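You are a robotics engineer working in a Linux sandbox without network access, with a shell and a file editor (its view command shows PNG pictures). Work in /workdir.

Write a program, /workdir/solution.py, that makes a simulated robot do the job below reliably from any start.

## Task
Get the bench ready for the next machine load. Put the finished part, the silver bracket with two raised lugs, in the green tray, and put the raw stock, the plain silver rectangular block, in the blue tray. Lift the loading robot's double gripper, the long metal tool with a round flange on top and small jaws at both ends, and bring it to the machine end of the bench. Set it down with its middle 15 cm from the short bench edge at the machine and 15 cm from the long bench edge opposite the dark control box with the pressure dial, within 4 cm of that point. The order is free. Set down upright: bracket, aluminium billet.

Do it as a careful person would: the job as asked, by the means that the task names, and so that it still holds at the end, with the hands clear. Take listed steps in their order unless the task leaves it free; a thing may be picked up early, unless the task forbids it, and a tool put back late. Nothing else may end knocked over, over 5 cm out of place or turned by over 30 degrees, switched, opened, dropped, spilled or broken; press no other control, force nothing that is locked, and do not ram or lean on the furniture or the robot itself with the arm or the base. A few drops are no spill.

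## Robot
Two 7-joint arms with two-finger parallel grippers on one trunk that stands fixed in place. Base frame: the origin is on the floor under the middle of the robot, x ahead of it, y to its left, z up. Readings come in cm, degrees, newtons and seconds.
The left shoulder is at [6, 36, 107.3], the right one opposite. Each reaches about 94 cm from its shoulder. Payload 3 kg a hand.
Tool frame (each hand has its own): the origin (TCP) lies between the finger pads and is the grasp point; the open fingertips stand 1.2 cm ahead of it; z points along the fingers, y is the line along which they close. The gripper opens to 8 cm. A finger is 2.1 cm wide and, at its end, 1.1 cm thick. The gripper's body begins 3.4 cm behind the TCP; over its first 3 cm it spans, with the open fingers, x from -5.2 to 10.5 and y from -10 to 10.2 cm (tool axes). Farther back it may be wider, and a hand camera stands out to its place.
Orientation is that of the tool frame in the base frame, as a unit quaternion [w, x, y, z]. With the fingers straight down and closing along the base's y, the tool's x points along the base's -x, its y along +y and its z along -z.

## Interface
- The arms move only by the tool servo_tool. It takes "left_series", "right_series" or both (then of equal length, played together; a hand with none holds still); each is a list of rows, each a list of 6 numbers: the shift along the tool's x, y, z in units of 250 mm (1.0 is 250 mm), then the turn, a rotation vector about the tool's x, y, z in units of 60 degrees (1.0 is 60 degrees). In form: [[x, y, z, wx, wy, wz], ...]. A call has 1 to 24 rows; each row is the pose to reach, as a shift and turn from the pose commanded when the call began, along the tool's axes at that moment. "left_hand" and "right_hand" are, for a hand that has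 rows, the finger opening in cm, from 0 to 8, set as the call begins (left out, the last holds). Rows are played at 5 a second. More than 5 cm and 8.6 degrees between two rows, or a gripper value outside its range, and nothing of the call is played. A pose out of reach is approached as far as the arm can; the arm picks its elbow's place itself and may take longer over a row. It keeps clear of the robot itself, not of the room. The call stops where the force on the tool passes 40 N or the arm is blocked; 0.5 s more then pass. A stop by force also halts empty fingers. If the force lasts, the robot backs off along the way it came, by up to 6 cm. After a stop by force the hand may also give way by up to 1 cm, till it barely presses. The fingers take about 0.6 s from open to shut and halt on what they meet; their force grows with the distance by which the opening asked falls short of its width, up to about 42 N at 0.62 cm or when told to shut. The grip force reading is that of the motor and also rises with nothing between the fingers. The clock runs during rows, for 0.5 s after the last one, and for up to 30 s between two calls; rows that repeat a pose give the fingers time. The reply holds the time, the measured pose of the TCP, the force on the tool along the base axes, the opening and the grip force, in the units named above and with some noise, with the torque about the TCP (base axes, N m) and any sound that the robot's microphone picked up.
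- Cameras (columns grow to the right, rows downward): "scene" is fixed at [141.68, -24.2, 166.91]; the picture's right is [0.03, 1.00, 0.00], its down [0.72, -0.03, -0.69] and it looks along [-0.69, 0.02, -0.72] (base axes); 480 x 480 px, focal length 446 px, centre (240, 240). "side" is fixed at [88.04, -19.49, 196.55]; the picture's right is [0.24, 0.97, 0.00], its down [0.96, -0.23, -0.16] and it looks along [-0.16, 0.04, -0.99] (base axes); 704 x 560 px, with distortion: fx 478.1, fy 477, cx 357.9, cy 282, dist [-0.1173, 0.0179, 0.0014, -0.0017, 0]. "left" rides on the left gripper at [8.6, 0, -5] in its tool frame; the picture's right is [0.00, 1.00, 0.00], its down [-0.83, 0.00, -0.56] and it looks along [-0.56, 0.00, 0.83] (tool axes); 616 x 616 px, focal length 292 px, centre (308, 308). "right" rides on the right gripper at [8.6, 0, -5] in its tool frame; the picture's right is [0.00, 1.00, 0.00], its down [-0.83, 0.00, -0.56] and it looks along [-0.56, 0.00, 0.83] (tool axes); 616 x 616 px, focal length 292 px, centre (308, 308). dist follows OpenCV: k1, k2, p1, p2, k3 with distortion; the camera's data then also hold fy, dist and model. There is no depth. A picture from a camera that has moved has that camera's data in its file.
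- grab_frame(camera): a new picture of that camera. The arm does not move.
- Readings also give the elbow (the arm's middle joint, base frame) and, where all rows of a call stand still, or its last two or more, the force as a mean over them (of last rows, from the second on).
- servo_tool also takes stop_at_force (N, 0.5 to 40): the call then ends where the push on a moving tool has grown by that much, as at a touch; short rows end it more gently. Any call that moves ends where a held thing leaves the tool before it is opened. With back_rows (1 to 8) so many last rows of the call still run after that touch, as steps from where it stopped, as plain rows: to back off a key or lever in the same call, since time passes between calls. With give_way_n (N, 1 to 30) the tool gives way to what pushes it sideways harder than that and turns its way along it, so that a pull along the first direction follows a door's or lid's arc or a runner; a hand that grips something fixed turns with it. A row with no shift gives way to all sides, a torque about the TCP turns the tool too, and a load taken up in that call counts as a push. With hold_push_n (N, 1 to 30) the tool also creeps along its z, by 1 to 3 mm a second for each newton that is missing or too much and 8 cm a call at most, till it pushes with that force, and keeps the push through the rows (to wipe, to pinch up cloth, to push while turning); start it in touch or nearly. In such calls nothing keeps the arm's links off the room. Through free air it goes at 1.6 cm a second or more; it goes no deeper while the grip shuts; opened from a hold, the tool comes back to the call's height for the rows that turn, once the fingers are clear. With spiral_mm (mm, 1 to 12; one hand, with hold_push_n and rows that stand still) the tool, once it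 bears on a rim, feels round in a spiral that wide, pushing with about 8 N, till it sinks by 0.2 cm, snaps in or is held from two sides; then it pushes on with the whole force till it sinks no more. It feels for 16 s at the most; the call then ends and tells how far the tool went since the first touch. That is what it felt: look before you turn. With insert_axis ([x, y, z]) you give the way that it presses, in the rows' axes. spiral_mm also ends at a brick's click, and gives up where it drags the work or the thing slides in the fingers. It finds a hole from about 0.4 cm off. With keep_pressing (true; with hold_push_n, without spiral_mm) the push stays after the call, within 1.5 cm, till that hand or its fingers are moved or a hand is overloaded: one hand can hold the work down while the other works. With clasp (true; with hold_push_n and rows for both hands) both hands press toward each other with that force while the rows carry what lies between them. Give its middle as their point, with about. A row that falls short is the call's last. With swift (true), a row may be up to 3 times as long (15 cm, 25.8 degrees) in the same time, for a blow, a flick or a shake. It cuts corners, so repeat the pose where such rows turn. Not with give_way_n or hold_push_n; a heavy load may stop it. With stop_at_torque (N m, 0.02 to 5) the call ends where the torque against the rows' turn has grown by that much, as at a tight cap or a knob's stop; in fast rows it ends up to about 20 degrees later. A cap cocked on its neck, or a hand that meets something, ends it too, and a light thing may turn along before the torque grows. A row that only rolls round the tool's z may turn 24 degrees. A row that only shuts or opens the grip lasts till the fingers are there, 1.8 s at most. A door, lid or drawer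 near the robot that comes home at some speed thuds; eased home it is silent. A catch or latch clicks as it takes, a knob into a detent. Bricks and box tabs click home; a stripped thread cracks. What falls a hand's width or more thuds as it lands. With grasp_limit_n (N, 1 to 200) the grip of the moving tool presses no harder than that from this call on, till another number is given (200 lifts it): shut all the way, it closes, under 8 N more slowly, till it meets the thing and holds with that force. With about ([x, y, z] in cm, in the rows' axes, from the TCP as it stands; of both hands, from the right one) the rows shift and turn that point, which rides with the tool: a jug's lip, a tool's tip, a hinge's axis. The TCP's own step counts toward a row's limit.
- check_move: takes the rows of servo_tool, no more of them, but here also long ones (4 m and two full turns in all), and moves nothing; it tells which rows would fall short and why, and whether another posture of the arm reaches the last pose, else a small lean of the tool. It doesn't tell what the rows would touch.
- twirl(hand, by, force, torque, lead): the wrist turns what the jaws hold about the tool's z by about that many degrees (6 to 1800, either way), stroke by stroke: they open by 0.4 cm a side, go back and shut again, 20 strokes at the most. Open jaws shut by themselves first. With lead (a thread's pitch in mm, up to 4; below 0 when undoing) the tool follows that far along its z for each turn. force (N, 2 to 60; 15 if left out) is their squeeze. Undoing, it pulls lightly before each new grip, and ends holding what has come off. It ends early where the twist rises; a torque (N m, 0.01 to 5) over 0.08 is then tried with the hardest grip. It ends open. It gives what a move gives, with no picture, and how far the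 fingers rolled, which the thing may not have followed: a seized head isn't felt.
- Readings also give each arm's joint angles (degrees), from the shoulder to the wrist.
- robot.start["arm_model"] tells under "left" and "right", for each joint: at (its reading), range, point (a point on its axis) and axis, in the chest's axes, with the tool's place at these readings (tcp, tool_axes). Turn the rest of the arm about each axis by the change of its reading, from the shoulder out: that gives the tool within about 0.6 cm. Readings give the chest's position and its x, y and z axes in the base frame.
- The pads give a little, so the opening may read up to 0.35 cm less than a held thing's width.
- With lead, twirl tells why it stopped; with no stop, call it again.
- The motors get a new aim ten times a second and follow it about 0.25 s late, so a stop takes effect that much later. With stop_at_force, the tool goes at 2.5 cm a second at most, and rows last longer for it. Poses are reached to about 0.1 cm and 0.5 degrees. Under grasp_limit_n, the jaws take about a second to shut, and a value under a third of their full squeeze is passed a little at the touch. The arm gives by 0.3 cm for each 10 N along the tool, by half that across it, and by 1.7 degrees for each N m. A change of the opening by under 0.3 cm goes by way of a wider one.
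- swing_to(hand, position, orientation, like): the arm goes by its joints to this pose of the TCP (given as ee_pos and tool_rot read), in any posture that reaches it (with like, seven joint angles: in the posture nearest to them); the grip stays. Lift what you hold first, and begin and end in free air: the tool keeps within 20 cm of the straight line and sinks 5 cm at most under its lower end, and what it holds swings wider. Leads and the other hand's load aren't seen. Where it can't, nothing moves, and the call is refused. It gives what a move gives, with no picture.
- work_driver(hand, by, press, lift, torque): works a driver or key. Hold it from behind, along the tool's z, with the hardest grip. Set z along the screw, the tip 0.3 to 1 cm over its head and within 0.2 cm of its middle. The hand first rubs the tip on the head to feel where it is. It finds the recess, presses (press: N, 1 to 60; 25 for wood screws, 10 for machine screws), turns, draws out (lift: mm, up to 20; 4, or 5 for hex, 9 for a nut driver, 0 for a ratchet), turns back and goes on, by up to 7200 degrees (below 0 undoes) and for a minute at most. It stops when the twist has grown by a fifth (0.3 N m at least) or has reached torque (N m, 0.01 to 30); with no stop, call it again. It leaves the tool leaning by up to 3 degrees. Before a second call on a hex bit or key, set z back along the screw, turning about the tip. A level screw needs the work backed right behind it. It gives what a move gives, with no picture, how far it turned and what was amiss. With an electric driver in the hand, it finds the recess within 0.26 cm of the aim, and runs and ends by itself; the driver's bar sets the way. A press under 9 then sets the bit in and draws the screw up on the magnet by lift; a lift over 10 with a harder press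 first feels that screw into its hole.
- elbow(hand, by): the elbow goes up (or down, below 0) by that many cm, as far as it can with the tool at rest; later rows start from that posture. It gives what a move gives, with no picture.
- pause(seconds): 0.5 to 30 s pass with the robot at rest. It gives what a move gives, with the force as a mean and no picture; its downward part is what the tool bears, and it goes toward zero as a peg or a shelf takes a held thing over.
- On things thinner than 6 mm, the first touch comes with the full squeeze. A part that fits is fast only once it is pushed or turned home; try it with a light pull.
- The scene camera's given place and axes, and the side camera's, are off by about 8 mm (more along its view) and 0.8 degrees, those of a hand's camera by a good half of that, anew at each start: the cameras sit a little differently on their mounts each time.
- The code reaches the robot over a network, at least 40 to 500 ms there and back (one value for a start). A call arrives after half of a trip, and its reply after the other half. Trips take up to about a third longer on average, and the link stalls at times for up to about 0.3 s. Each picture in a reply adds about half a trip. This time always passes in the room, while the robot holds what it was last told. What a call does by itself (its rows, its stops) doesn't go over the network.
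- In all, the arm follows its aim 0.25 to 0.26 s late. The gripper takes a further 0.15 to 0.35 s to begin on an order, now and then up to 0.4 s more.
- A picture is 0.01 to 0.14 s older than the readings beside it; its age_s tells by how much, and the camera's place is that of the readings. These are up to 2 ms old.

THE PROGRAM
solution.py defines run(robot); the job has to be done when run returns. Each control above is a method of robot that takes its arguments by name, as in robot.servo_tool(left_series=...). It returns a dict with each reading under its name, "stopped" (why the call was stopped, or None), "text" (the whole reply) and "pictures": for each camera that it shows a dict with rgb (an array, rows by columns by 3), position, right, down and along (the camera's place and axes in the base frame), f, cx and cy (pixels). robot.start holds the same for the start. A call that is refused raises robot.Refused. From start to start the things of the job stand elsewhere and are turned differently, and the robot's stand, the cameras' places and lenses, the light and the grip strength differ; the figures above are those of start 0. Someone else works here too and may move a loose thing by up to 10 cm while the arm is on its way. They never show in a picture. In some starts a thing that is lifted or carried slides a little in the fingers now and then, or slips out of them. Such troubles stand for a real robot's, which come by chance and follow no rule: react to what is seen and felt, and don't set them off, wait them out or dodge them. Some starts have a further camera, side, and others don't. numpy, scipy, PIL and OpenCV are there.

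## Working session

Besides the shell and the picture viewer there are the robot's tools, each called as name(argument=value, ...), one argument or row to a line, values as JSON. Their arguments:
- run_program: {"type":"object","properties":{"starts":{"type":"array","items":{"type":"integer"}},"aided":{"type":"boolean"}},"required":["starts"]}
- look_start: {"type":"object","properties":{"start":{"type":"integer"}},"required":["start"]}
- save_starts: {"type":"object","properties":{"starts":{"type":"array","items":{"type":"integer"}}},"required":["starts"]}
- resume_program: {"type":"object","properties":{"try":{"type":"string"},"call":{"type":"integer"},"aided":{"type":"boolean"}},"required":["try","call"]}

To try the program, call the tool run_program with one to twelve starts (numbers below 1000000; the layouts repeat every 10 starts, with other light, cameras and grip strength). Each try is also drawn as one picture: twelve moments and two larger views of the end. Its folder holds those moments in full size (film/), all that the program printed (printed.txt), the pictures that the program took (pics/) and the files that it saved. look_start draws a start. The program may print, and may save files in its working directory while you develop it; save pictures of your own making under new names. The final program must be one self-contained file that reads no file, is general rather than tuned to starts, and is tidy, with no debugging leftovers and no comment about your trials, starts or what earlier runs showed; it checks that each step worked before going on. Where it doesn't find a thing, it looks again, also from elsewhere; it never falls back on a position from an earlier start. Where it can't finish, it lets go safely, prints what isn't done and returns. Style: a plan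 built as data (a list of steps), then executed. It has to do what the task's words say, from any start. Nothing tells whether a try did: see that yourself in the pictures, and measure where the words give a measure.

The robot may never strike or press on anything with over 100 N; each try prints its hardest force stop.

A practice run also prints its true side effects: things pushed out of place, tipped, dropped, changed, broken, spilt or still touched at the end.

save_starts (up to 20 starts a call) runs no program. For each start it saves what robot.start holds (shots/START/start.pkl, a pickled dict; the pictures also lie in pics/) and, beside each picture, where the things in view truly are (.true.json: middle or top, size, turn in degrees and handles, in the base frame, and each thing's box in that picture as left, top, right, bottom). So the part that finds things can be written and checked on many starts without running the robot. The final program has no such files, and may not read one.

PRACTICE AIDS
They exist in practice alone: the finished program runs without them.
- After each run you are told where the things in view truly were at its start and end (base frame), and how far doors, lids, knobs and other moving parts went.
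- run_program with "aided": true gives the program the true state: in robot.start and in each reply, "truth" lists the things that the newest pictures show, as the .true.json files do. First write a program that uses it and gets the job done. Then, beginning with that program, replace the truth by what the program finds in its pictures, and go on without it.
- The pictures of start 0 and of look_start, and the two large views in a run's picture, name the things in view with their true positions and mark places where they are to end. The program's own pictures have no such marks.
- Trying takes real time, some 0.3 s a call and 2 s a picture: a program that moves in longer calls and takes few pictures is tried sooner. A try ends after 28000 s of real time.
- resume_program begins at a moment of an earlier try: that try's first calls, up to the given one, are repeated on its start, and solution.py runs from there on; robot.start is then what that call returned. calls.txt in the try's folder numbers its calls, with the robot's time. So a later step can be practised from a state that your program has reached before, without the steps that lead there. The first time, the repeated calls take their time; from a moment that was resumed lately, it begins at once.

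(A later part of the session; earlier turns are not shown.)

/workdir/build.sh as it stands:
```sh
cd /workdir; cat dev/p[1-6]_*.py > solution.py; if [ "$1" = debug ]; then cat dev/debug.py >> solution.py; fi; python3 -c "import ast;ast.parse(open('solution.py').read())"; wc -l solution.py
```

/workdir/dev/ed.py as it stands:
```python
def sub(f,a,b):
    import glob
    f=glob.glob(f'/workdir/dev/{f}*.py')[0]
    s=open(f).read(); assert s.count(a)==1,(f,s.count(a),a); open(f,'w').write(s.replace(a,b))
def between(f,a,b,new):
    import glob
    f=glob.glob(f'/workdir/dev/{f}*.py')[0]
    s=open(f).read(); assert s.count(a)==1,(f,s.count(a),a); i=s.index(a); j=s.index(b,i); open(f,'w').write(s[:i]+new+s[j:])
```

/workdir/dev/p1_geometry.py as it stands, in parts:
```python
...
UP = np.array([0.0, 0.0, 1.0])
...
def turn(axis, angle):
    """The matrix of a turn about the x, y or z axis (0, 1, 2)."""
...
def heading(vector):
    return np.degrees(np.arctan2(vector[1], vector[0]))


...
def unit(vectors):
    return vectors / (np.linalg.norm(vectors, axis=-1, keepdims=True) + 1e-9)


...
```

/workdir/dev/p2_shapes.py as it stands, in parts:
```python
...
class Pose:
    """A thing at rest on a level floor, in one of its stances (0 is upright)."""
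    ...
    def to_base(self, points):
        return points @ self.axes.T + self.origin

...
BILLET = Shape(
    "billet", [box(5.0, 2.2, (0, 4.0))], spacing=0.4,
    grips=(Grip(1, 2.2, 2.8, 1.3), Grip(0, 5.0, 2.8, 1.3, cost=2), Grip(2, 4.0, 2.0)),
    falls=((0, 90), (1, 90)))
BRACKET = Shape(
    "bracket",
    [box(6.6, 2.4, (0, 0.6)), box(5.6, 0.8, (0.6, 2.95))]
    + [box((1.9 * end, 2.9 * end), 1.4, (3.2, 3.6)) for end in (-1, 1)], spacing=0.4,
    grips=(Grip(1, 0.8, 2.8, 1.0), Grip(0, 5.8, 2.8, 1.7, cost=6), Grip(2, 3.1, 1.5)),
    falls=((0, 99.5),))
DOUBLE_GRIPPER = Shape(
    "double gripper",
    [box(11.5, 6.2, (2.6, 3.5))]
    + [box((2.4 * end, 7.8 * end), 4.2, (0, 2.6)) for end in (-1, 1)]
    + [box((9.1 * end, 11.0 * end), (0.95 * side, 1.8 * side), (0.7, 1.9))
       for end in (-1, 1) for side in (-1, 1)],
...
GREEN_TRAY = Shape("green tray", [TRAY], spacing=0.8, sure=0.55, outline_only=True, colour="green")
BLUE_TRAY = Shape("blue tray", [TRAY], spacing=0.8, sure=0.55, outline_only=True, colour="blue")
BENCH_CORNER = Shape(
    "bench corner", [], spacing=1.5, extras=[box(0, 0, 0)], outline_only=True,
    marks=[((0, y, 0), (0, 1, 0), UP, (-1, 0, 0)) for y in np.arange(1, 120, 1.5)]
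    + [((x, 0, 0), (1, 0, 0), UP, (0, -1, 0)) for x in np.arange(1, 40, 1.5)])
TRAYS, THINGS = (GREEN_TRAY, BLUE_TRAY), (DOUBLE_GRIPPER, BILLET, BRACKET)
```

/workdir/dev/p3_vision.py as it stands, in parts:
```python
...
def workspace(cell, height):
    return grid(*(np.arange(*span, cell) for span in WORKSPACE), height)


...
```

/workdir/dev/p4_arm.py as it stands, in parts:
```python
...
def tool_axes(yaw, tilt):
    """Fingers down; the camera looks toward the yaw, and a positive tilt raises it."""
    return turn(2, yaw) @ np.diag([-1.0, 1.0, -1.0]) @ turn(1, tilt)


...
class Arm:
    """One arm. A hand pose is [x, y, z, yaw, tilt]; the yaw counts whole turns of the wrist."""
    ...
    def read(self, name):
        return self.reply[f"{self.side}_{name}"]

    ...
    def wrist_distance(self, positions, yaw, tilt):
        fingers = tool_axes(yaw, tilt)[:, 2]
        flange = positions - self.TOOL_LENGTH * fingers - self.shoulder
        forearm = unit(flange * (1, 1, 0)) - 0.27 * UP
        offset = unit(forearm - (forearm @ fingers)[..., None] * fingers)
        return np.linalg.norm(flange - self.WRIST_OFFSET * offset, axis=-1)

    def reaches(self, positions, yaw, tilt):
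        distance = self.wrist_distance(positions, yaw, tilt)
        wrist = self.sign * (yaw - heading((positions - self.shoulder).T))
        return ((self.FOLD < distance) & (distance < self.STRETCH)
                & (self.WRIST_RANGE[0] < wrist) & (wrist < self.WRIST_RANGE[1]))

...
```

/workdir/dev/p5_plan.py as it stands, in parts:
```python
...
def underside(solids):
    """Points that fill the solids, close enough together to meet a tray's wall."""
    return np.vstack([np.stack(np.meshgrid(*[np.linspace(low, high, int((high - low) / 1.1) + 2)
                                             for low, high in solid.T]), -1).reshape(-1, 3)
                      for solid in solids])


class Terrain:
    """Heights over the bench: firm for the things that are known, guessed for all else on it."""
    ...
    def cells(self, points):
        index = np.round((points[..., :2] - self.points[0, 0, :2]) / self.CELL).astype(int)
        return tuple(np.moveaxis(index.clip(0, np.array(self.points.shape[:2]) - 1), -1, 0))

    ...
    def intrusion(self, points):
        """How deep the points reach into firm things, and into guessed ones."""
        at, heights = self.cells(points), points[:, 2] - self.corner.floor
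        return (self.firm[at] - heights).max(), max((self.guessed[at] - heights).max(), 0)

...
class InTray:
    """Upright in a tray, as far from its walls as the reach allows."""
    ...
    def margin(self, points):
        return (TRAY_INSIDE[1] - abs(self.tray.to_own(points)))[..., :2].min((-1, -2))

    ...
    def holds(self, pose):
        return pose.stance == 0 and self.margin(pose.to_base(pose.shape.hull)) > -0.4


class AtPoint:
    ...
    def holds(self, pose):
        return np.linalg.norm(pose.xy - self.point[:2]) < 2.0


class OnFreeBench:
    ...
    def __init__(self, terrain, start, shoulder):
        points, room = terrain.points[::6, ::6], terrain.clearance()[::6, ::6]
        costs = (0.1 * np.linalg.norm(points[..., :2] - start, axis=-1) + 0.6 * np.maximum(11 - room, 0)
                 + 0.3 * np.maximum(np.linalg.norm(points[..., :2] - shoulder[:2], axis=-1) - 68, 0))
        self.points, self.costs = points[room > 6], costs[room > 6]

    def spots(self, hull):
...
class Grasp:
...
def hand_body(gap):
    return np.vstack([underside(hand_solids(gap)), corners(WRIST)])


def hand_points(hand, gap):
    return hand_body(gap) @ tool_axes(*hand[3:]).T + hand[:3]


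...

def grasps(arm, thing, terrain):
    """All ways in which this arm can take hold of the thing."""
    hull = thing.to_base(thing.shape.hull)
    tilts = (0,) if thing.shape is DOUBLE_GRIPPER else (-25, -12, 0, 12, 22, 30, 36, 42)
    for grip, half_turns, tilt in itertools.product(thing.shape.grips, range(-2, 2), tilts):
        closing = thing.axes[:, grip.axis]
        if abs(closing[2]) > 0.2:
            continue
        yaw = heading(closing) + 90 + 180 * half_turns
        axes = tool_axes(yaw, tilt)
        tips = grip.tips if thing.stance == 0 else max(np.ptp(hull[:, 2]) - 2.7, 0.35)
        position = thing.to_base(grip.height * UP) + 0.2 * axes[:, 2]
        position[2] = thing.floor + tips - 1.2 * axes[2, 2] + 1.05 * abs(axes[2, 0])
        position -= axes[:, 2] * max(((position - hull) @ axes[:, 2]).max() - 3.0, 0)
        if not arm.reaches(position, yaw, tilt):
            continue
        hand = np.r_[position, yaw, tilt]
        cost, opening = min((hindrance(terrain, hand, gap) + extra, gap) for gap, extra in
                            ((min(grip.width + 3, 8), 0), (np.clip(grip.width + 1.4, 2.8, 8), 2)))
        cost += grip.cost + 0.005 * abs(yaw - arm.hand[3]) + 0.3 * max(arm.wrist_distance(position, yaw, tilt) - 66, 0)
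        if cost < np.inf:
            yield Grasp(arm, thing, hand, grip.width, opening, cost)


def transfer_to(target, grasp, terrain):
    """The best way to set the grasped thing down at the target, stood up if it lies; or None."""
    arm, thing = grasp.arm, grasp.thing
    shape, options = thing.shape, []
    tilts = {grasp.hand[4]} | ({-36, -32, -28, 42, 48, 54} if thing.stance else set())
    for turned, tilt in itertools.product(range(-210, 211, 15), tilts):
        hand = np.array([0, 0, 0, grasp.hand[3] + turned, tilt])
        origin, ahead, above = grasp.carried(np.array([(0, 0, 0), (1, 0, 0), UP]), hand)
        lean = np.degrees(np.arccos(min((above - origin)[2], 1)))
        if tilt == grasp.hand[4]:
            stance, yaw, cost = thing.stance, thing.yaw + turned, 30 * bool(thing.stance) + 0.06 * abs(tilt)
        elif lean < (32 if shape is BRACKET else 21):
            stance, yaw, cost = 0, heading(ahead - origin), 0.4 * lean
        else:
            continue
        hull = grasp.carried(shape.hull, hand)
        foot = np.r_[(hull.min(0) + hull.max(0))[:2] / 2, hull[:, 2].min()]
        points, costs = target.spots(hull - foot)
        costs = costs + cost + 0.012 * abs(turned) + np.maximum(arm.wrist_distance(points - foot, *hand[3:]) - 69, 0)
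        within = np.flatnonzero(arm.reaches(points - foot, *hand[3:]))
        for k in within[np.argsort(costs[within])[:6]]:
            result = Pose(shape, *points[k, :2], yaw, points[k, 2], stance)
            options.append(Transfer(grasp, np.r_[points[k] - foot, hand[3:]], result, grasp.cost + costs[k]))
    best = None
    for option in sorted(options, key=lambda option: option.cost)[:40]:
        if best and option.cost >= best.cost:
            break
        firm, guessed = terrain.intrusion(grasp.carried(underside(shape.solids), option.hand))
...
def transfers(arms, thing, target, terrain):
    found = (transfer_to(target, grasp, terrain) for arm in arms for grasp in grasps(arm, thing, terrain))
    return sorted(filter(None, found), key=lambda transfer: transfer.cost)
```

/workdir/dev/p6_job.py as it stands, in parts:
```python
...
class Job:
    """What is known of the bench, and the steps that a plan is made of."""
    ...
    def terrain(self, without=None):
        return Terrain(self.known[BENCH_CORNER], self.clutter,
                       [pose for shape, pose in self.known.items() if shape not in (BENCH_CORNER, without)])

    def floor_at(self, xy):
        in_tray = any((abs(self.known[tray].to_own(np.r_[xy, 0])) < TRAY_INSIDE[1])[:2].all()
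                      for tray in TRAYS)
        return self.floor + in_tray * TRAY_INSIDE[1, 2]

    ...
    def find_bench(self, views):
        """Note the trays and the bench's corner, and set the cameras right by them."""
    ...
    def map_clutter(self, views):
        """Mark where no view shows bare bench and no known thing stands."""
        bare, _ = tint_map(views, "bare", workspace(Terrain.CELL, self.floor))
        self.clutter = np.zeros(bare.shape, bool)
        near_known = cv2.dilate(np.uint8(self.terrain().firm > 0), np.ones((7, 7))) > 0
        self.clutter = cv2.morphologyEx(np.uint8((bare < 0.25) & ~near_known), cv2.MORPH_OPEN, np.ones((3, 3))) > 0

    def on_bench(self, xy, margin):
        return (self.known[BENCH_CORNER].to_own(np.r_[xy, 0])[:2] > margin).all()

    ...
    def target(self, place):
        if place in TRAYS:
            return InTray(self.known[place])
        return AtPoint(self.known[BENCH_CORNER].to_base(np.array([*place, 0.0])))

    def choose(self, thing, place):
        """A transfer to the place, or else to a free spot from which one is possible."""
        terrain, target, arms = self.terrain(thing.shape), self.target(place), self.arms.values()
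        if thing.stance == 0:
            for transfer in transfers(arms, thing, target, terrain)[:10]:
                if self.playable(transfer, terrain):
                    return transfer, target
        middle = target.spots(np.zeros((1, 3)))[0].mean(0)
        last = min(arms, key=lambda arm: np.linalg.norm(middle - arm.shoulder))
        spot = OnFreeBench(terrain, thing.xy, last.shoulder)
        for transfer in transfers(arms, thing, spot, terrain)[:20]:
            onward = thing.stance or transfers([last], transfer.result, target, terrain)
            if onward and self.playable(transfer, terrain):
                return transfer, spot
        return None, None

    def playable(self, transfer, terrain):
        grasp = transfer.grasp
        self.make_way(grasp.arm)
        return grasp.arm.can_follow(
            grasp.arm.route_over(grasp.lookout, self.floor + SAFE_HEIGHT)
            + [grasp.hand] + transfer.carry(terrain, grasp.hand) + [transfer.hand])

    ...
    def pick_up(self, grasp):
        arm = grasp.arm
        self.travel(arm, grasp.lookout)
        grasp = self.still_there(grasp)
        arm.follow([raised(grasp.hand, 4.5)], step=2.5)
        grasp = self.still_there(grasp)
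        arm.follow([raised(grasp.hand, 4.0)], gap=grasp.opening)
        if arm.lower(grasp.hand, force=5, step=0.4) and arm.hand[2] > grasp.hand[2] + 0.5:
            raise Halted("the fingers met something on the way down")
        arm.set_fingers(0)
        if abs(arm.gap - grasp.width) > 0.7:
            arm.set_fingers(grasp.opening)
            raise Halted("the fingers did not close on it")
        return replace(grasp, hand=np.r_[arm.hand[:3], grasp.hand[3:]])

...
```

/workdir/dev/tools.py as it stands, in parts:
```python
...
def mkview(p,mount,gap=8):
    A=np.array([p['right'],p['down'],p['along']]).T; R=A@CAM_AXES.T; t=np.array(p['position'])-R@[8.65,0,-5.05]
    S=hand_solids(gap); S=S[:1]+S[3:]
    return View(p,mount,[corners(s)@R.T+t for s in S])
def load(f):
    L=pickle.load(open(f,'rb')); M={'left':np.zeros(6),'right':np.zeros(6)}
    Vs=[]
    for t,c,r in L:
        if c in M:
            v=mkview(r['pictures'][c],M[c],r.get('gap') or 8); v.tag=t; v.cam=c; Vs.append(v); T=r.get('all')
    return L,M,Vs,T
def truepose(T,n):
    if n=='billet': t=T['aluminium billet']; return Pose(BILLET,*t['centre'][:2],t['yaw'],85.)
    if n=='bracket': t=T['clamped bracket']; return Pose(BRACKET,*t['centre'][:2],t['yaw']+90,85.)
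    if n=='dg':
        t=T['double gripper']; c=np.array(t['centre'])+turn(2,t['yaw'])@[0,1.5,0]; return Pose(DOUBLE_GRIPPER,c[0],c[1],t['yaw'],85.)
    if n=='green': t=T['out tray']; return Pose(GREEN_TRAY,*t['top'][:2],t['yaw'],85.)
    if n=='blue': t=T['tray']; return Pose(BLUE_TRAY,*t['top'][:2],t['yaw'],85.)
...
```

View /workdir/runs/012_start34/film.png

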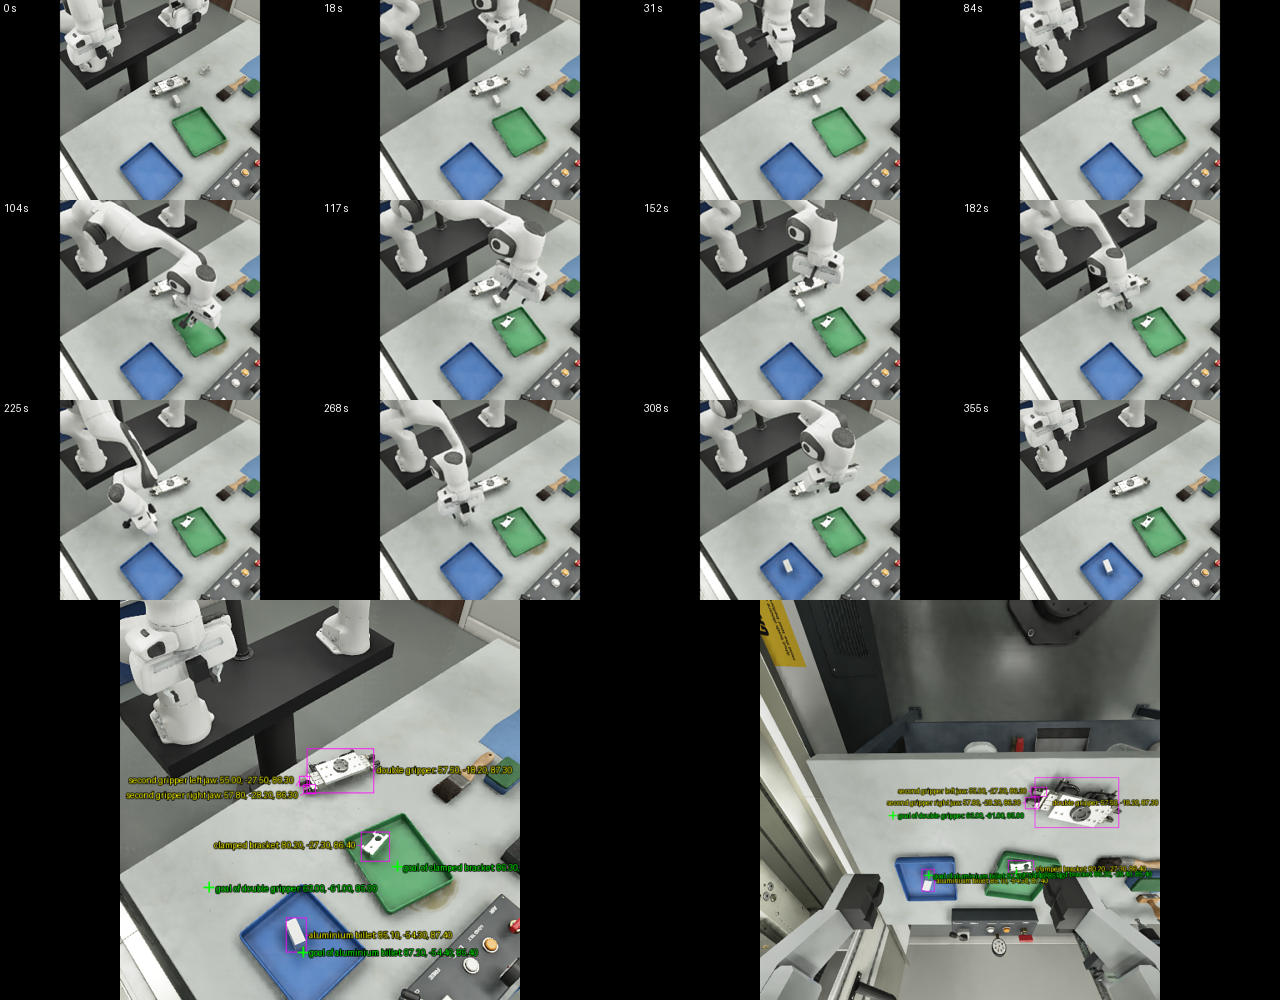

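```bash
cd /workdir; export OMP_NUM_THREADS=1 OPENBLAS_NUM_THREADS=1; cat > dev/t8.py <<'E'
import pickle,glob,sys,time
exec(''.join(open(f).read() for f in sorted(glob.glob('/workdir/dev/p[1-6]_*.py'))))
class R:
    start=pickle.load(open('/workdir/shots/3/start.pkl','rb'))
    Refused=Exception
arms=[Arm(R,'right'),Arm(R,'left')]
def world(corner,poses):
    c=Pose(BENCH_CORNER,*corner,0,85.)
    return Terrain(c,np.zeros(workspace(.5,85).shape[:2],bool),poses)
E
cat > /tmp/a.py <<'E'
exec(open('/workdir/dev/t8.py').read())
G=Pose(GREEN_TRAY,86.3,-26.3,77,85.);B=Pose(BLUE_TRAY,87.1,-54.3,91,85.)
T=world((48,-76),[G,B,Pose(DOUBLE_GRIPPER,58.8,-18.5,74,85.),Pose(BILLET,68.4,-23,163,85.)])
th=Pose(BRACKET,80.1,-27.1,280,85.4,1)
_h=hindrance
def hindrance(t,h,g):
    P=hand_points(h,g); at=t.cells(P); d=t.firm[at]-(P[:,2]-85); k=d.argmax()
    print(h.round(1),g,round(d[k],2),hand_body(g)[k].round(1),P[k].round(1)); return _h(t,h,g)
print(len(list(grasps(arms[0],th,T))))
E
python3 /tmp/a.py | head -70
```

```text
[ 79.2 -27.3  87.3  10.  -25. ] 8 1.6 [1.  5.1 1.2] [ 77.9 -22.3  85.8]
[ 79.2 -27.3  87.3  10.  -25. ] 7.199999999999999 1.6 [1.  4.7 1.2] [ 78.  -22.7  85.8]
[ 79.2 -27.3  87.1  10.  -12. ] 8 1.6 [1.  4.  1.2] [ 77.7 -23.5  85.8]
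[ 79.2 -27.3  87.1  10.  -12. ] 7.199999999999999 1.6 [1.  4.7 1.2] [ 77.6 -22.8  85.8]
[ 79.1 -27.3  87.   10.    0. ] 8 1.6 [ 1.  -5.1  1.2] [ 79.  -32.5  85.8]
[ 79.1 -27.3  87.   10.    0. ] 7.199999999999999 1.6 [1.  3.6 1.2] [ 77.5 -23.9  85.8]
[ 79.1 -27.3  87.1  10.   12. ] 8 1.38 [0.  5.1 1.2] [ 78.  -22.3  86. ]
[ 79.1 -27.3  87.1  10.   12. ] 7.199999999999999 1.38 [0.  4.7 1.2] [ 78.  -22.7  86. ]
[ 79.1 -27.3  87.1 190.  -12. ] 8 1.38 [ 0.  -5.1  1.2] [ 78.  -22.3  86. ]
[ 79.1 -27.3  87.1 190.  -12. ] 7.199999999999999 1.38 [ 0.  -4.7  1.2] [ 78.  -22.7  86. ]
[ 79.1 -27.3  87.  190.    0. ] 8 1.6 [-1.  -5.1  1.2] [ 77.2 -22.4  85.8]
[ 79.1 -27.3  87.  190.    0. ] 7.199999999999999 1.6 [-1.  -4.7  1.2] [ 77.3 -22.8  85.8]
[ 79.2 -27.3  87.1 190.   12. ] 8 1.6 [-1.  -5.1  1.2] [ 77.5 -22.4  85.8]
[ 79.2 -27.3  87.1 190.   12. ] 7.199999999999999 1.6 [-1.  -4.7  1.2] [ 77.6 -22.8  85.8]
[ 79.2 -27.3  87.3 190.   22. ] 8 1.6 [-1.  -5.1  1.2] [ 77.8 -22.3  85.8]
[ 79.2 -27.3  87.3 190.   22. ] 7.199999999999999 1.6 [-1.  -4.7  1.2] [ 77.9 -22.7  85.8]
[ 79.2 -27.3  87.3 190.   30. ] 8 1.6 [-1.  -5.1  1.2] [ 78.  -22.3  85.8]
[ 79.2 -27.3  87.3 190.   30. ] 7.199999999999999 1.6 [-1.  -4.7  1.2] [ 78.1 -22.7  85.8]
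[ 79.2 -27.3  87.3 190.   36. ] 8 1.6 [-1.  -5.1  1.2] [ 78.2 -22.3  85.8]
[ 79.2 -27.3  87.3 190.   36. ] 7.199999999999999 0.95 [-1.  -4.7  0.4] [ 77.8 -22.7  86.4]
[ 79.3 -27.2  87.3 190.   42. ] 8 1.01 [-1.  -5.1  0.4] [ 77.9 -22.3  86.3]
[ 79.3 -27.2  87.3 190.   42. ] 7.199999999999999 1.01 [-1.  -4.7  0.4] [ 77.9 -22.7  86.3]
[ 80.4 -27.1  87.3 -80.  -25. ] 6.1 1.6 [ 1.  -4.2  1.2] [ 76.2 -27.4  85.8]
[ 80.4 -27.1  87.3 -80.  -25. ] 4.5 1.06 [10.5 -0.4 -3.8] [ 78.  -16.3  86.3]
[ 80.4 -27.1  87.1 -80.  -12. ] 6.1 1.6 [ 1.  -4.2  1.2] [ 76.2 -27.   85.8]
[ 80.4 -27.1  87.1 -80.  -12. ] 4.5 0.82 [ 1.  -3.4  0.4] [ 76.9 -26.7  86.5]
[ 80.4 -27.   87.  -80.    0. ] 6.1 1.6 [-1.  -4.2  1.2] [ 76.5 -28.8  85.8]
[ 80.4 -27.   87.  -80.    0. ] 4.5 1.6 [ 1.  -3.4  1.2] [ 76.9 -26.6  85.8]
[ 80.4 -27.   87.1 -80.   12. ] 6.1 1.6 [-1.  -4.2  1.2] [ 76.4 -28.5  85.8]
[ 80.4 -27.   87.1 -80.   12. ] 4.5 1.16 [ 1.  -3.4  1.2] [ 76.9 -26.3  86.2]
[ 80.4 -27.   87.3 -80.   22. ] 6.1 1.6 [-1.  -4.2  1.2] [ 76.4 -28.2  85.8]
[ 80.4 -27.   87.3 -80.   22. ] 4.5 0.81 [ 1.  -3.4  1.2] [ 76.8 -26.2  86.5]
[ 80.4 -27.   87.3 -80.   30. ] 6.1 1.6 [-1.  -4.2  1.2] [ 76.3 -28.   85.8]
[ 80.4 -27.   87.3 -80.   30. ] 4.5 0.55 [ 1.  -3.4  1.2] [ 76.8 -26.   86.8]
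[ 80.4 -26.9  87.3 -80.   36. ] 6.1 1.6 [-1.  -4.2  1.2] [ 76.3 -27.8  85.8]
[ 80.4 -26.9  87.3 -80.   36. ] 4.5 0.39 [-1.2 -4.2 -0.4] [ 76.5 -28.8  87. ]
[ 80.4 -26.9  87.3 -80.   42. ] 6.1 1.6 [-1.  -4.2  1.2] [ 76.3 -27.6  85.8]
[ 80.4 -26.9  87.3 -80.   42. ] 4.5 0.96 [-5.2 -2.  -3.4] [ 79.5 -33.3  86.4]
[ 80.4 -27.   87.3 100.  -25. ] 6.1 1.6 [1.  4.2 1.2] [ 76.4 -28.1  85.8]
[ 80.4 -27.   87.3 100.  -25. ] 4.5 0.71 [-1.   3.4  1.2] [ 76.8 -26.1  86.6]
[ 80.4 -27.   87.1 100.  -12. ] 6.1 1.6 [1.  4.2 1.2] [ 76.4 -28.5  85.8]
[ 80.4 -27.   87.1 100.  -12. ] 4.5 1.16 [-1.   3.4  1.2] [ 76.9 -26.3  86.2]
[ 80.4 -27.   87.  100.    0. ] 6.1 1.6 [-1.   3.   1.2] [ 77.2 -26.5  85.8]
[ 80.4 -27.   87.  100.    0. ] 4.5 1.6 [-1.   3.4  1.2] [ 76.9 -26.6  85.8]
[ 80.4 -27.1  87.1 100.   12. ] 6.1 1.6 [-1.   3.6  1.2] [ 76.7 -26.9  85.8]
[ 80.4 -27.1  87.1 100.   12. ] 4.5 0.82 [-1.   3.4  0.4] [ 76.9 -26.7  86.5]
[ 80.4 -27.1  87.3 100.   22. ] 6.1 1.6 [-1.   4.2  1.2] [ 76.2 -27.3  85.8]
[ 80.4 -27.1  87.3 100.   22. ] 4.5 0.17 [-1.2  3.3 -0.4] [ 76.9 -26.5  87.2]
[ 80.4 -27.1  87.3 100.   30. ] 6.1 1.6 [-1.   4.2  1.2] [ 76.3 -27.6  85.8]
[ 80.4 -27.1  87.3 100.   30. ] 4.5 0.29 [-1.2  3.3 -0.4] [ 76.9 -26.5  87.1]
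[ 80.4 -27.2  87.3 100.   36. ] 6.1 1.6 [-1.   4.2  1.2] [ 76.3 -27.7  85.8]
[ 80.4 -27.2  87.3 100.   36. ] 4.5 0.39 [-1.2  3.3 -0.4] [ 77.  -26.5  87. ]
[ 80.4 -27.2  87.3 100.   42. ] 6.1 1.6 [-1.   4.2  1.2] [ 76.3 -27.9  85.8]
[ 80.4 -27.2  87.3 100.   42. ] 4.5 0.96 [-5.2  2.  -3.4] [ 77.4 -21.5  86.4]
0
```

```bash
cd /workdir; export OMP_NUM_THREADS=1 OPENBLAS_NUM_THREADS=1; cat > /tmp/b.py <<'E'
exec(open('/workdir/dev/t8.py').read())
rng=np.random.default_rng(0)
for shape,st in ((BILLET,0),(BILLET,1),(BILLET,2),(BRACKET,0),(BRACKET,1)):
    n=ok=0; bad=[]
    while n<150:
        G=Pose(GREEN_TRAY,rng.uniform(82,93),rng.uniform(-50,-10),rng.uniform(0,180),85.)
        p=G.to_base(np.r_[rng.uniform(-8,8),rng.uniform(-9.5,9.5),0])
        th=Pose(shape,*p[:2],rng.uniform(0,360),85.4,st)
        m=InTray(G).margin(th.to_base(shape.hull))
        if m<0: continue
        n+=1
        T=world((48,-76),[G])
        if any(True for a in arms for g in grasps(a,th,T)): ok+=1
        else: bad.append(round(m,1))
    print(shape.name,st,ok/n,sorted(bad)[::3])
E
time python3 /tmp/b.py
```

```text
billet 0 0.6333333333333333 [np.float64(0.0), np.float64(0.0), np.float64(0.2), np.float64(0.5), np.float64(0.7), np.float64(0.7), np.float64(0.9), np.float64(1.0), np.float64(1.0), np.float64(1.0), np.float64(1.3), np.float64(1.4), np.float64(1.5), np.float64(1.7), np.float64(1.8), np.float64(2.4), np.float64(2.6), np.float64(3.6), np.float64(5.5)]
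billet 1 0.5733333333333334 [np.float64(0.0), np.float64(0.1), np.float64(0.2), np.float64(0.3), np.float64(0.3), np.float64(0.3), np.float64(0.5), np.float64(0.5), np.float64(0.6), np.float64(0.6), np.float64(0.7), np.float64(0.8), np.float64(0.9), np.float64(1.0), np.float64(1.1), np.float64(1.3), np.float64(1.4), np.float64(1.6), np.float64(1.9), np.float64(2.4), np.float64(2.8), np.float64(4.1)]
billet 2 0.8933333333333333 [np.float64(0.0), np.float64(0.6), np.float64(1.3), np.float64(1.6), np.float64(1.9), np.float64(4.9)]
bracket 0 0.7133333333333334 [np.float64(0.0), np.float64(0.2), np.float64(0.2), np.float64(0.4), np.float64(0.4), np.float64(0.6), np.float64(0.7), np.float64(0.8), np.float64(1.0), np.float64(1.1), np.float64(1.4), np.float64(1.5), np.float64(2.2), np.float64(3.8), np.float64(4.1)]
bracket 1 0.6533333333333333 [np.float64(0.0), np.float64(0.1), np.float64(0.1), np.float64(0.2), np.float64(0.3), np.float64(0.3), np.float64(0.5), np.float64(0.6), np.float64(0.7), np.float64(0.9), np.float64(1.0), np.float64(1.2), np.float64(1.3), np.float64(1.6), np.float64(1.6), np.float64(1.9), np.float64(2.5), np.float64(2.7)]
real	0m19.099s
user	0m18.682s
sys	0m0.235s
```

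```bash
cd /workdir; export OMP_NUM_THREADS=1 OPENBLAS_NUM_THREADS=1; python3 - <<'E'
import sys; sys.path.insert(0,'dev')
from ed import *
between('p5','def grasps(arm, thing, terrain):','def transfer_to(','''def grasps(arm, thing, terrain):
    """All ways in which this arm can take hold of the thing."""
    hull = thing.to_base(thing.shape.hull)
    tilts = (0,) if thing.shape is DOUBLE_GRIPPER else (-25, -12, 0, 12, 22, 30, 36, 42)
    for grip, half_turns, tilt in itertools.product(thing.shape.grips, range(-2, 2), tilts):
        closing = thing.axes[:, grip.axis]
        if abs(closing[2]) > 0.2:
            continue
        yaw = heading(closing) + 90 + 180 * half_turns
        axes = tool_axes(yaw, tilt)
        tips = grip.tips if thing.stance == 0 else max(np.ptp(hull[:, 2]) - 2.7, 0.35)
        position = thing.to_base(grip.height * UP) + 0.2 * axes[:, 2]
        position[2] = thing.floor + tips - 1.2 * axes[2, 2] + 1.05 * abs(axes[2, 0])
        position -= axes[:, 2] * max(((position - hull) @ axes[:, 2]).max() - 3.0, 0)
        options = [Grasp(arm, thing, hand, grip.width, opening,
                         grip.cost + cost + hindrance(terrain, hand, opening) + 0.005 * abs(yaw - arm.hand[3])
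                         + 0.3 * max(arm.wrist_distance(hand[:3], yaw, tilt) - 66, 0))
                   for hand, opening, cost in variants(np.r_[position, yaw, tilt], grip.width, hull)
                   if arm.reaches(hand[:3], yaw, tilt)]
        best = min(options, key=lambda grasp: grasp.cost, default=None)
        if best and best.cost < np.inf:
            yield best


def variants(hand, width, hull):
    """The grasp itself, and at a cost with a narrower opening, off centre or higher up."""
    ahead = turn(2, hand[3])[:, 0]
    extent = (hull - hand[:3]) @ ahead
    openings = ((min(width + 3, 8), 0), (np.clip(width + 1.6, 2.8, 8), 2))
    for (opening, cost), aside, higher in itertools.product(openings, (0, -1.4, 1.4), (0, 0.9)):
        if (not aside or extent.min() + 0.7 < aside < extent.max() - 0.7) and (
                not higher or hand[2] + higher < hull[:, 2].max() + 0.3):
            yield hand + np.r_[aside * ahead + higher * UP, 0, 0], opening, cost + 6 * abs(aside) + 9 * higher


''')
sub('p6','abs(arm.gap - grasp.width) > 0.7','abs(arm.gap - grasp.width) > 0.9')
E
sed -i 's/round(m,1)/round(float(m),1)/' /tmp/b.py; time python3 /tmp/b.py
```

```text
billet 0 0.86 [0.0, 0.5, 0.8, 1.0, 1.2, 2.2, 2.6]
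billet 1 0.7266666666666667 [0.0, 0.2, 0.3, 0.3, 0.5, 0.6, 0.7, 0.8, 0.9, 1.1, 1.3, 1.4, 2.2, 3.4]
billet 2 0.8933333333333333 [0.0, 0.6, 1.3, 1.6, 1.9, 4.9]
bracket 0 0.7666666666666667 [0.0, 0.2, 0.3, 0.4, 0.6, 0.7, 0.7, 1.0, 1.2, 1.5, 2.9, 3.9]
bracket 1 0.7866666666666666 [0.0, 0.1, 0.3, 0.4, 0.5, 0.7, 1.2, 1.4, 1.6, 1.9, 2.6]
real	0m53.535s
user	0m53.264s
sys	0m0.100s
```

```bash
cd /workdir; export OMP_NUM_THREADS=1 OPENBLAS_NUM_THREADS=1; python3 - <<'E'
import sys; sys.path.insert(0,'dev')
from ed import *
sub('p5','''                 + 0.3 * np.maximum(np.linalg.norm(points[..., :2] - shoulder[:2], axis=-1) - 68, 0))
''','''                 + 0.3 * np.maximum(np.linalg.norm(points[..., :2] - shoulder[:2], axis=-1) - 68, 0)
                 + 0.3 * np.maximum(30 - terrain.inward[::6, ::6, 1], 0))
''')
sub('p5','''            stance, yaw, cost = thing.stance, thing.yaw + turned, 30 * bool(thing.stance) + 0.06 * abs(tilt)
''','''            stance, yaw, cost = thing.stance, thing.yaw + turned, 0.06 * abs(tilt)
''')
sub('p5','''        within = np.flatnonzero(''','''        if stance:
            costs += 35 + 5 * unit(points - arm.shoulder) @ (above - origin)
        within = np.flatnonzero(''')
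sub('p5','''    """The best way to set the grasped thing down at the target, stood up if it lies; or None."""
''','''    """The best way to set the grasped thing down at the target, or None.

    A thing that lies is stood up, or else laid with its top toward the arm, ready for that.
    """
''')
sub('p6','''        for transfer in transfers(arms, thing, spot, terrain)[:20]:
            onward = thing.stance or transfers([last], transfer.result, target, terrain)
            if onward and self.playable(transfer, terrain):
''','''
        def leads_on(result):
            if result.stance:
                return any(onward.result.stance == 0 for onward in transfers(arms, result, spot, terrain))
            return thing.stance or transfers([last], result, target, terrain)

        for transfer in transfers(arms, thing, spot, terrain)[:20]:
            if leads_on(transfer.result) and self.playable(transfer, terrain):
''')
E
ls shots | head -50 | tr '\n' ' '; ls shots/3 shots/3/pics; cat dev/t5.py; nproc; free -g
```

```text
0 1 10 11 12 13 14 15 16 17 18 19 2 3 4 5 6 7 8 9 shots/3:
pics
start.pkl

shots/3/pics:
000_left.json
000_left.png
000_left.true.json
000_right.json
000_right.png
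000_right.true.json
000_scene.json
000_scene.png
000_scene.true.json
000_side.json
000_side.png
000_side.true.json
exec(open('/workdir/dev/tools.py').read())
import time
def first9(run,k=0):
    L=pickle.load(open(f'/workdir/runs/{run}/log.pkl','rb'))[k:k+9]; M={'left':np.zeros(6),'right':np.zeros(6)}
    return M,[mkview(r['pictures'][c],M[c],r['gap']) for n,c,r in L],L[-1][2]['all']
if __name__=='__main__':
  for run in sys.argv[1:]:
    M,V,T=first9(run)
    for fl in (84.,):
        trays=[find_tray(t,V,fl) for t in TRAYS]; print(run,[t and (round(t.x),round(t.y),round(t.score,2)) for t in trays],T['out tray']['top'],T['tray']['top'])
        trays=align([(t,V) for t in trays if t],(16,12,8,5),list(M.values())); fl=trays[0].floor
        print('  ',fl,[m.round(2) for m in M.values()],[ (t.xy.round(1)) for t in trays])
        for t in trays: c=find_corner(V,fl,t.xy); print('   ',c and (c.xy.round(1),c.yaw,c.score))
1
               total        used        free      shared  buff/cache   available
Mem:               3           0           3           0           0           3
Swap:              0           0           0
```

```bash
cd /workdir; export OMP_NUM_THREADS=1 OPENBLAS_NUM_THREADS=1; ls runs | tr '\n' ' '; cat > dev/t9.py <<'E'
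exec(open('/workdir/dev/tools.py').read())
exec(''.join(open(f).read() for f in sorted(glob.glob('/workdir/dev/p[4-6]_*.py'))))
import time
class R:
    start=pickle.load(open('/workdir/shots/3/start.pkl','rb'))
    Refused=Exception
def mkjob():
    j=Job.__new__(Job); j.arms={s:Arm(R,s) for s in ('right','left')}; j.active=None; j.known={}; j.not_set_down=set(); j.clutter=None; j.surveys=0
    j.playable=lambda *a:True
    return j
SH={s.name:s for s in (*TRAYS,*THINGS,BENCH_CORNER)}
def cached(k):
    j=mkjob(); K,j.clutter,j.floor=pickle.load(open(f'/workdir/dev/world{k}.pkl','rb'))
    j.known={SH[n]:Pose(SH[n],*v) for n,v in K.items()}; return j
if __name__=='__main__' and sys.argv[1:]==['make']:
  for k in range(10):
    run=[r for r in sorted(glob.glob('/workdir/runs/0*_start*')) if int(r.split('start')[1])%10==k and os.path.exists(r+'/log.pkl')][-1]
    j=mkjob(); L=pickle.load(open(run+'/log.pkl','rb'))[:9]; V=[mkview(r['pictures'][c],j.arms[c].mount,r['gap']) for n,c,r in L]; T=L[-1][2]['all']
    print(run,j.find_bench(V))
    for s,n in ((DOUBLE_GRIPPER,'dg'),(BILLET,'billet'),(BRACKET,'bracket')): j.known[s]=truepose(T,n)
    j.map_clutter(V)
    pickle.dump(({s.name:(p.x,p.y,p.yaw,p.floor) for s,p in j.known.items()},j.clutter,j.floor),open(f'/workdir/dev/world{k}.pkl','wb'))
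E
time python3 dev/t9.py make
```

```text
002_start0 003_start1 004_start8 005_start20 005_start21 005_start22 005_start23 005_start24 005_start25 005_start26 005_start27 005_start28 005_start29 006_start30 007_start31 007_start32 007_start33 007_start34 008_start35 008_start36 008_start37 008_start38 008_start39 008_start40 008_start41 008_start42 009_start35 010_start30 010_start39 011_start31 011_start33 011_start35 011_start37 012_start32 012_start33 012_start34 012_start36 /workdir/runs/010_start30 True
/workdir/runs/011_start31 True
/workdir/runs/012_start32 True
/workdir/runs/012_start33 True
/workdir/runs/012_start34 True
/workdir/runs/011_start35 True
/workdir/runs/012_start36 True
/workdir/runs/011_start37 True
/workdir/runs/008_start38 True
/workdir/runs/010_start39 True
real	3m12.641s
user	2m55.739s
sys	0m12.216s
```

```bash
cd /workdir; export OMP_NUM_THREADS=1 OPENBLAS_NUM_THREADS=1; cat > dev/t10.py <<'E'
__name__='x'
exec(open('/workdir/dev/t9.py').read())
rng=np.random.default_rng(int(sys.argv[1]))
for it in range(int(sys.argv[2])):
    k=rng.integers(10); j=cached(k); shape,place=((BILLET,BLUE_TRAY),(BRACKET,GREEN_TRAY))[rng.integers(2)]
    c=j.known[BENCH_CORNER]; j.known[DOUBLE_GRIPPER]=replace(j.known[DOUBLE_GRIPPER],x=c.x+15,y=c.y+15)
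    T=j.terrain(shape)
    while True:
        a,b=j.known[shape].xy,j.known[place].xy
        xy=a+(b-a)*rng.uniform(0,1)+rng.normal(0,5,2)
        th=Pose(shape,*xy,rng.uniform(0,360),j.floor_at(xy),rng.integers(1,len(shape.stances)))
        f,g=T.intrusion(th.to_base(underside(shape.solids)))
        if f<.1 and g<.1 and j.on_bench(xy,3): break
    s=f'{k} {shape.name} st{th.stance} ({th.x:.0f},{th.y:.0f}) {th.yaw:.0f}:'; t0=time.time()
    for n in range(5):
        j.known[shape]=th
        if j.target(place).holds(th): break
        tr,tg=j.choose(th,place)
        if not tr: s+=' NONE'; break
        th=tr.result; s+=f' {tr.grasp.arm.side[0]}>({th.x:.0f},{th.y:.0f})st{th.stance}c{tr.cost:.0f}'
    else: s+=' LOOP'
    print(s,f'{time.time()-t0:.0f}s',flush=True)
E
timeout 570 python3 dev/t10.py 1 45
```

```text
4 bracket st1 (70,-6) 198: r>(66,-6)st0c17 r>(83,-27)st0c1 9s
0 billet st1 (79,-17) 73: r>(72,-36)st1c38 r>(72,-36)st0c9 r>(90,-53)st0c2 9s
5 billet st1 (69,-28) 307: r>(63,-27)st0c9 r>(86,-44)st0c1 3s
5 bracket st1 (62,16) 283: l>(60,6)st0c17 r>(82,-22)st0c1 6s
2 bracket st1 (81,-21) 99: r>(66,-36)st1c39 r>(63,-36)st0c16 r>(81,-17)st0c1 12s
1 bracket st1 (72,15) 347: l>(60,12)st0c21 r>(84,-15)st0c1 9s
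0 bracket st1 (67,7) 298: l>(60,3)st0c17 r>(80,-15)st0c0 10s
1 billet st2 (80,-34) 76: r>(69,-33)st0c10 r>(82,-51)st0c1 4s
8 bracket st1 (66,26) 135: l>(60,6)st0c29 r>(81,-21)st0c0 9s
7 billet st1 (68,-13) 137: l>(63,-15)st1c36 r>(63,-15)st0c8 r>(94,-42)st0c5 18s
0 bracket st1 (71,-3) 228: r>(60,0)st0c17 r>(80,-15)st0c0 11s
0 bracket st1 (70,-4) 359: r>(60,0)st1c42 l>(60,0)st0c16 r>(80,-15)st0c0 20s
0 billet st1 (71,-1) 275: r>(60,-3)st0c12 r>(88,-55)st0c3 7s
6 bracket st1 (68,14) 164: l>(60,6)st1c36 r>(60,6)st0c16 r>(89,-15)st0c4 19s
1 billet st1 (63,-27) 102: r>(63,-27)st0c9 r>(82,-51)st0c1 5s
3 bracket st1 (68,-11) 77: r>(69,-15)st1c37 r>(69,-15)st0c17 r>(89,-17)st0c2 16s
3 billet st2 (86,-32) 145: r>(69,-33)st0c7 r>(91,-46)st0c3 2s
2 bracket st1 (70,-3) 351: l>(66,0)st1c37 r>(63,3)st0c17 r>(81,-17)st0c0 30s
8 billet st2 (100,-38) 273: NONE 0s
3 bracket st1 (65,11) 172: l>(63,0)st0c18 r>(89,-18)st0c2 8s
6 bracket st1 (65,15) 27: r>(60,6)st0c18 r>(89,-15)st0c3 8s
1 bracket st1 (64,16) 205: l>(60,12)st0c18 r>(84,-12)st0c1 8s
9 bracket st1 (82,-10) 52: r>(63,-3)st1c39 l>(63,-3)st0c16 r>(84,-14)st0c2 17s
1 bracket st1 (71,6) 63: r>(60,12)st1c39 l>(60,12)st0c18 r>(84,-15)st0c1 23s
7 bracket st1 (64,-11) 343: r>(63,-12)st0c17 r>(85,-17)st0c1 7s
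1 billet st2 (66,-34) 8: r>(66,-33)st0c5 r>(85,-52)st0c1 4s
0 billet st2 (73,-15) 94: l>(60,-3)st0c11 r>(88,-55)st0c3 4s
2 bracket st1 (72,1) 56: l>(66,0)st1c38 r>(66,0)st0c17 r>(81,-17)st0c0 32s
2 billet st1 (66,-22) 122: r>(60,-24)st1c37 r>(60,-24)st0c8 r>(88,-49)st0c3 12s
8 billet st1 (58,-0) 42: r>(60,0)st0c9 r>(95,-51)st0c11 11s
1 billet st1 (75,-26) 222: r>(69,-33)st1c36 r>(69,-33)st0c9 r>(82,-51)st0c1 9s
0 bracket st1 (66,2) 347: r>(60,0)st0c17 r>(80,-15)st0c0 10s
8 billet st2 (102,-48) 24: NONE 0s
6 billet st1 (68,6) 180: l>(60,3)st0c10 r>(86,-49)st0c1 7s
4 bracket st1 (90,-28) 20: r>(66,-9)st1c41 l>(63,-9)st0c17 r>(83,-27)st0c1 18s
5 bracket st1 (54,14) 354: r>(60,3)st0c18 r>(85,-22)st0c1 10s
3 billet st1 (89,-19) 17: r>(69,-15)st1c40 r>(69,-15)st0c9 r>(91,-43)st0c2 11s
3 billet st1 (76,-12) 290: r>(69,-15)st0c10 r>(91,-46)st0c2 4s
2 billet st2 (89,-42) 71: r>(69,-39)st2c37 r>(69,-39)st0c5 r>(88,-48)st0c2 7s
2 billet st1 (68,-26) 77: r>(63,-30)st1c38 r>(63,-30)st0c8 r>(89,-49)st0c2 9s
4 bracket st1 (72,-4) 109: l>(66,-6)st1c37 r>(66,-6)st0c16 r>(83,-27)st0c1 19s
2 billet st1 (72,-36) 179: r>(69,-39)st1c35 r>(63,-39)st0c9 r>(88,-48)st0c3 10s
0 bracket st1 (68,2) 333: l>(60,3)st0c17 r>(80,-15)st0c0 10s
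8 billet st2 (65,3) 228: l>(63,0)st0c5 r>(95,-50)st0c10 7s
9 billet st1 (66,-23) 300: r>(63,-27)st0c9 r>(92,-53)st0c4 4s
```

```bash
cd /workdir; sh build.sh debug
```

```text
1408 solution.py
```

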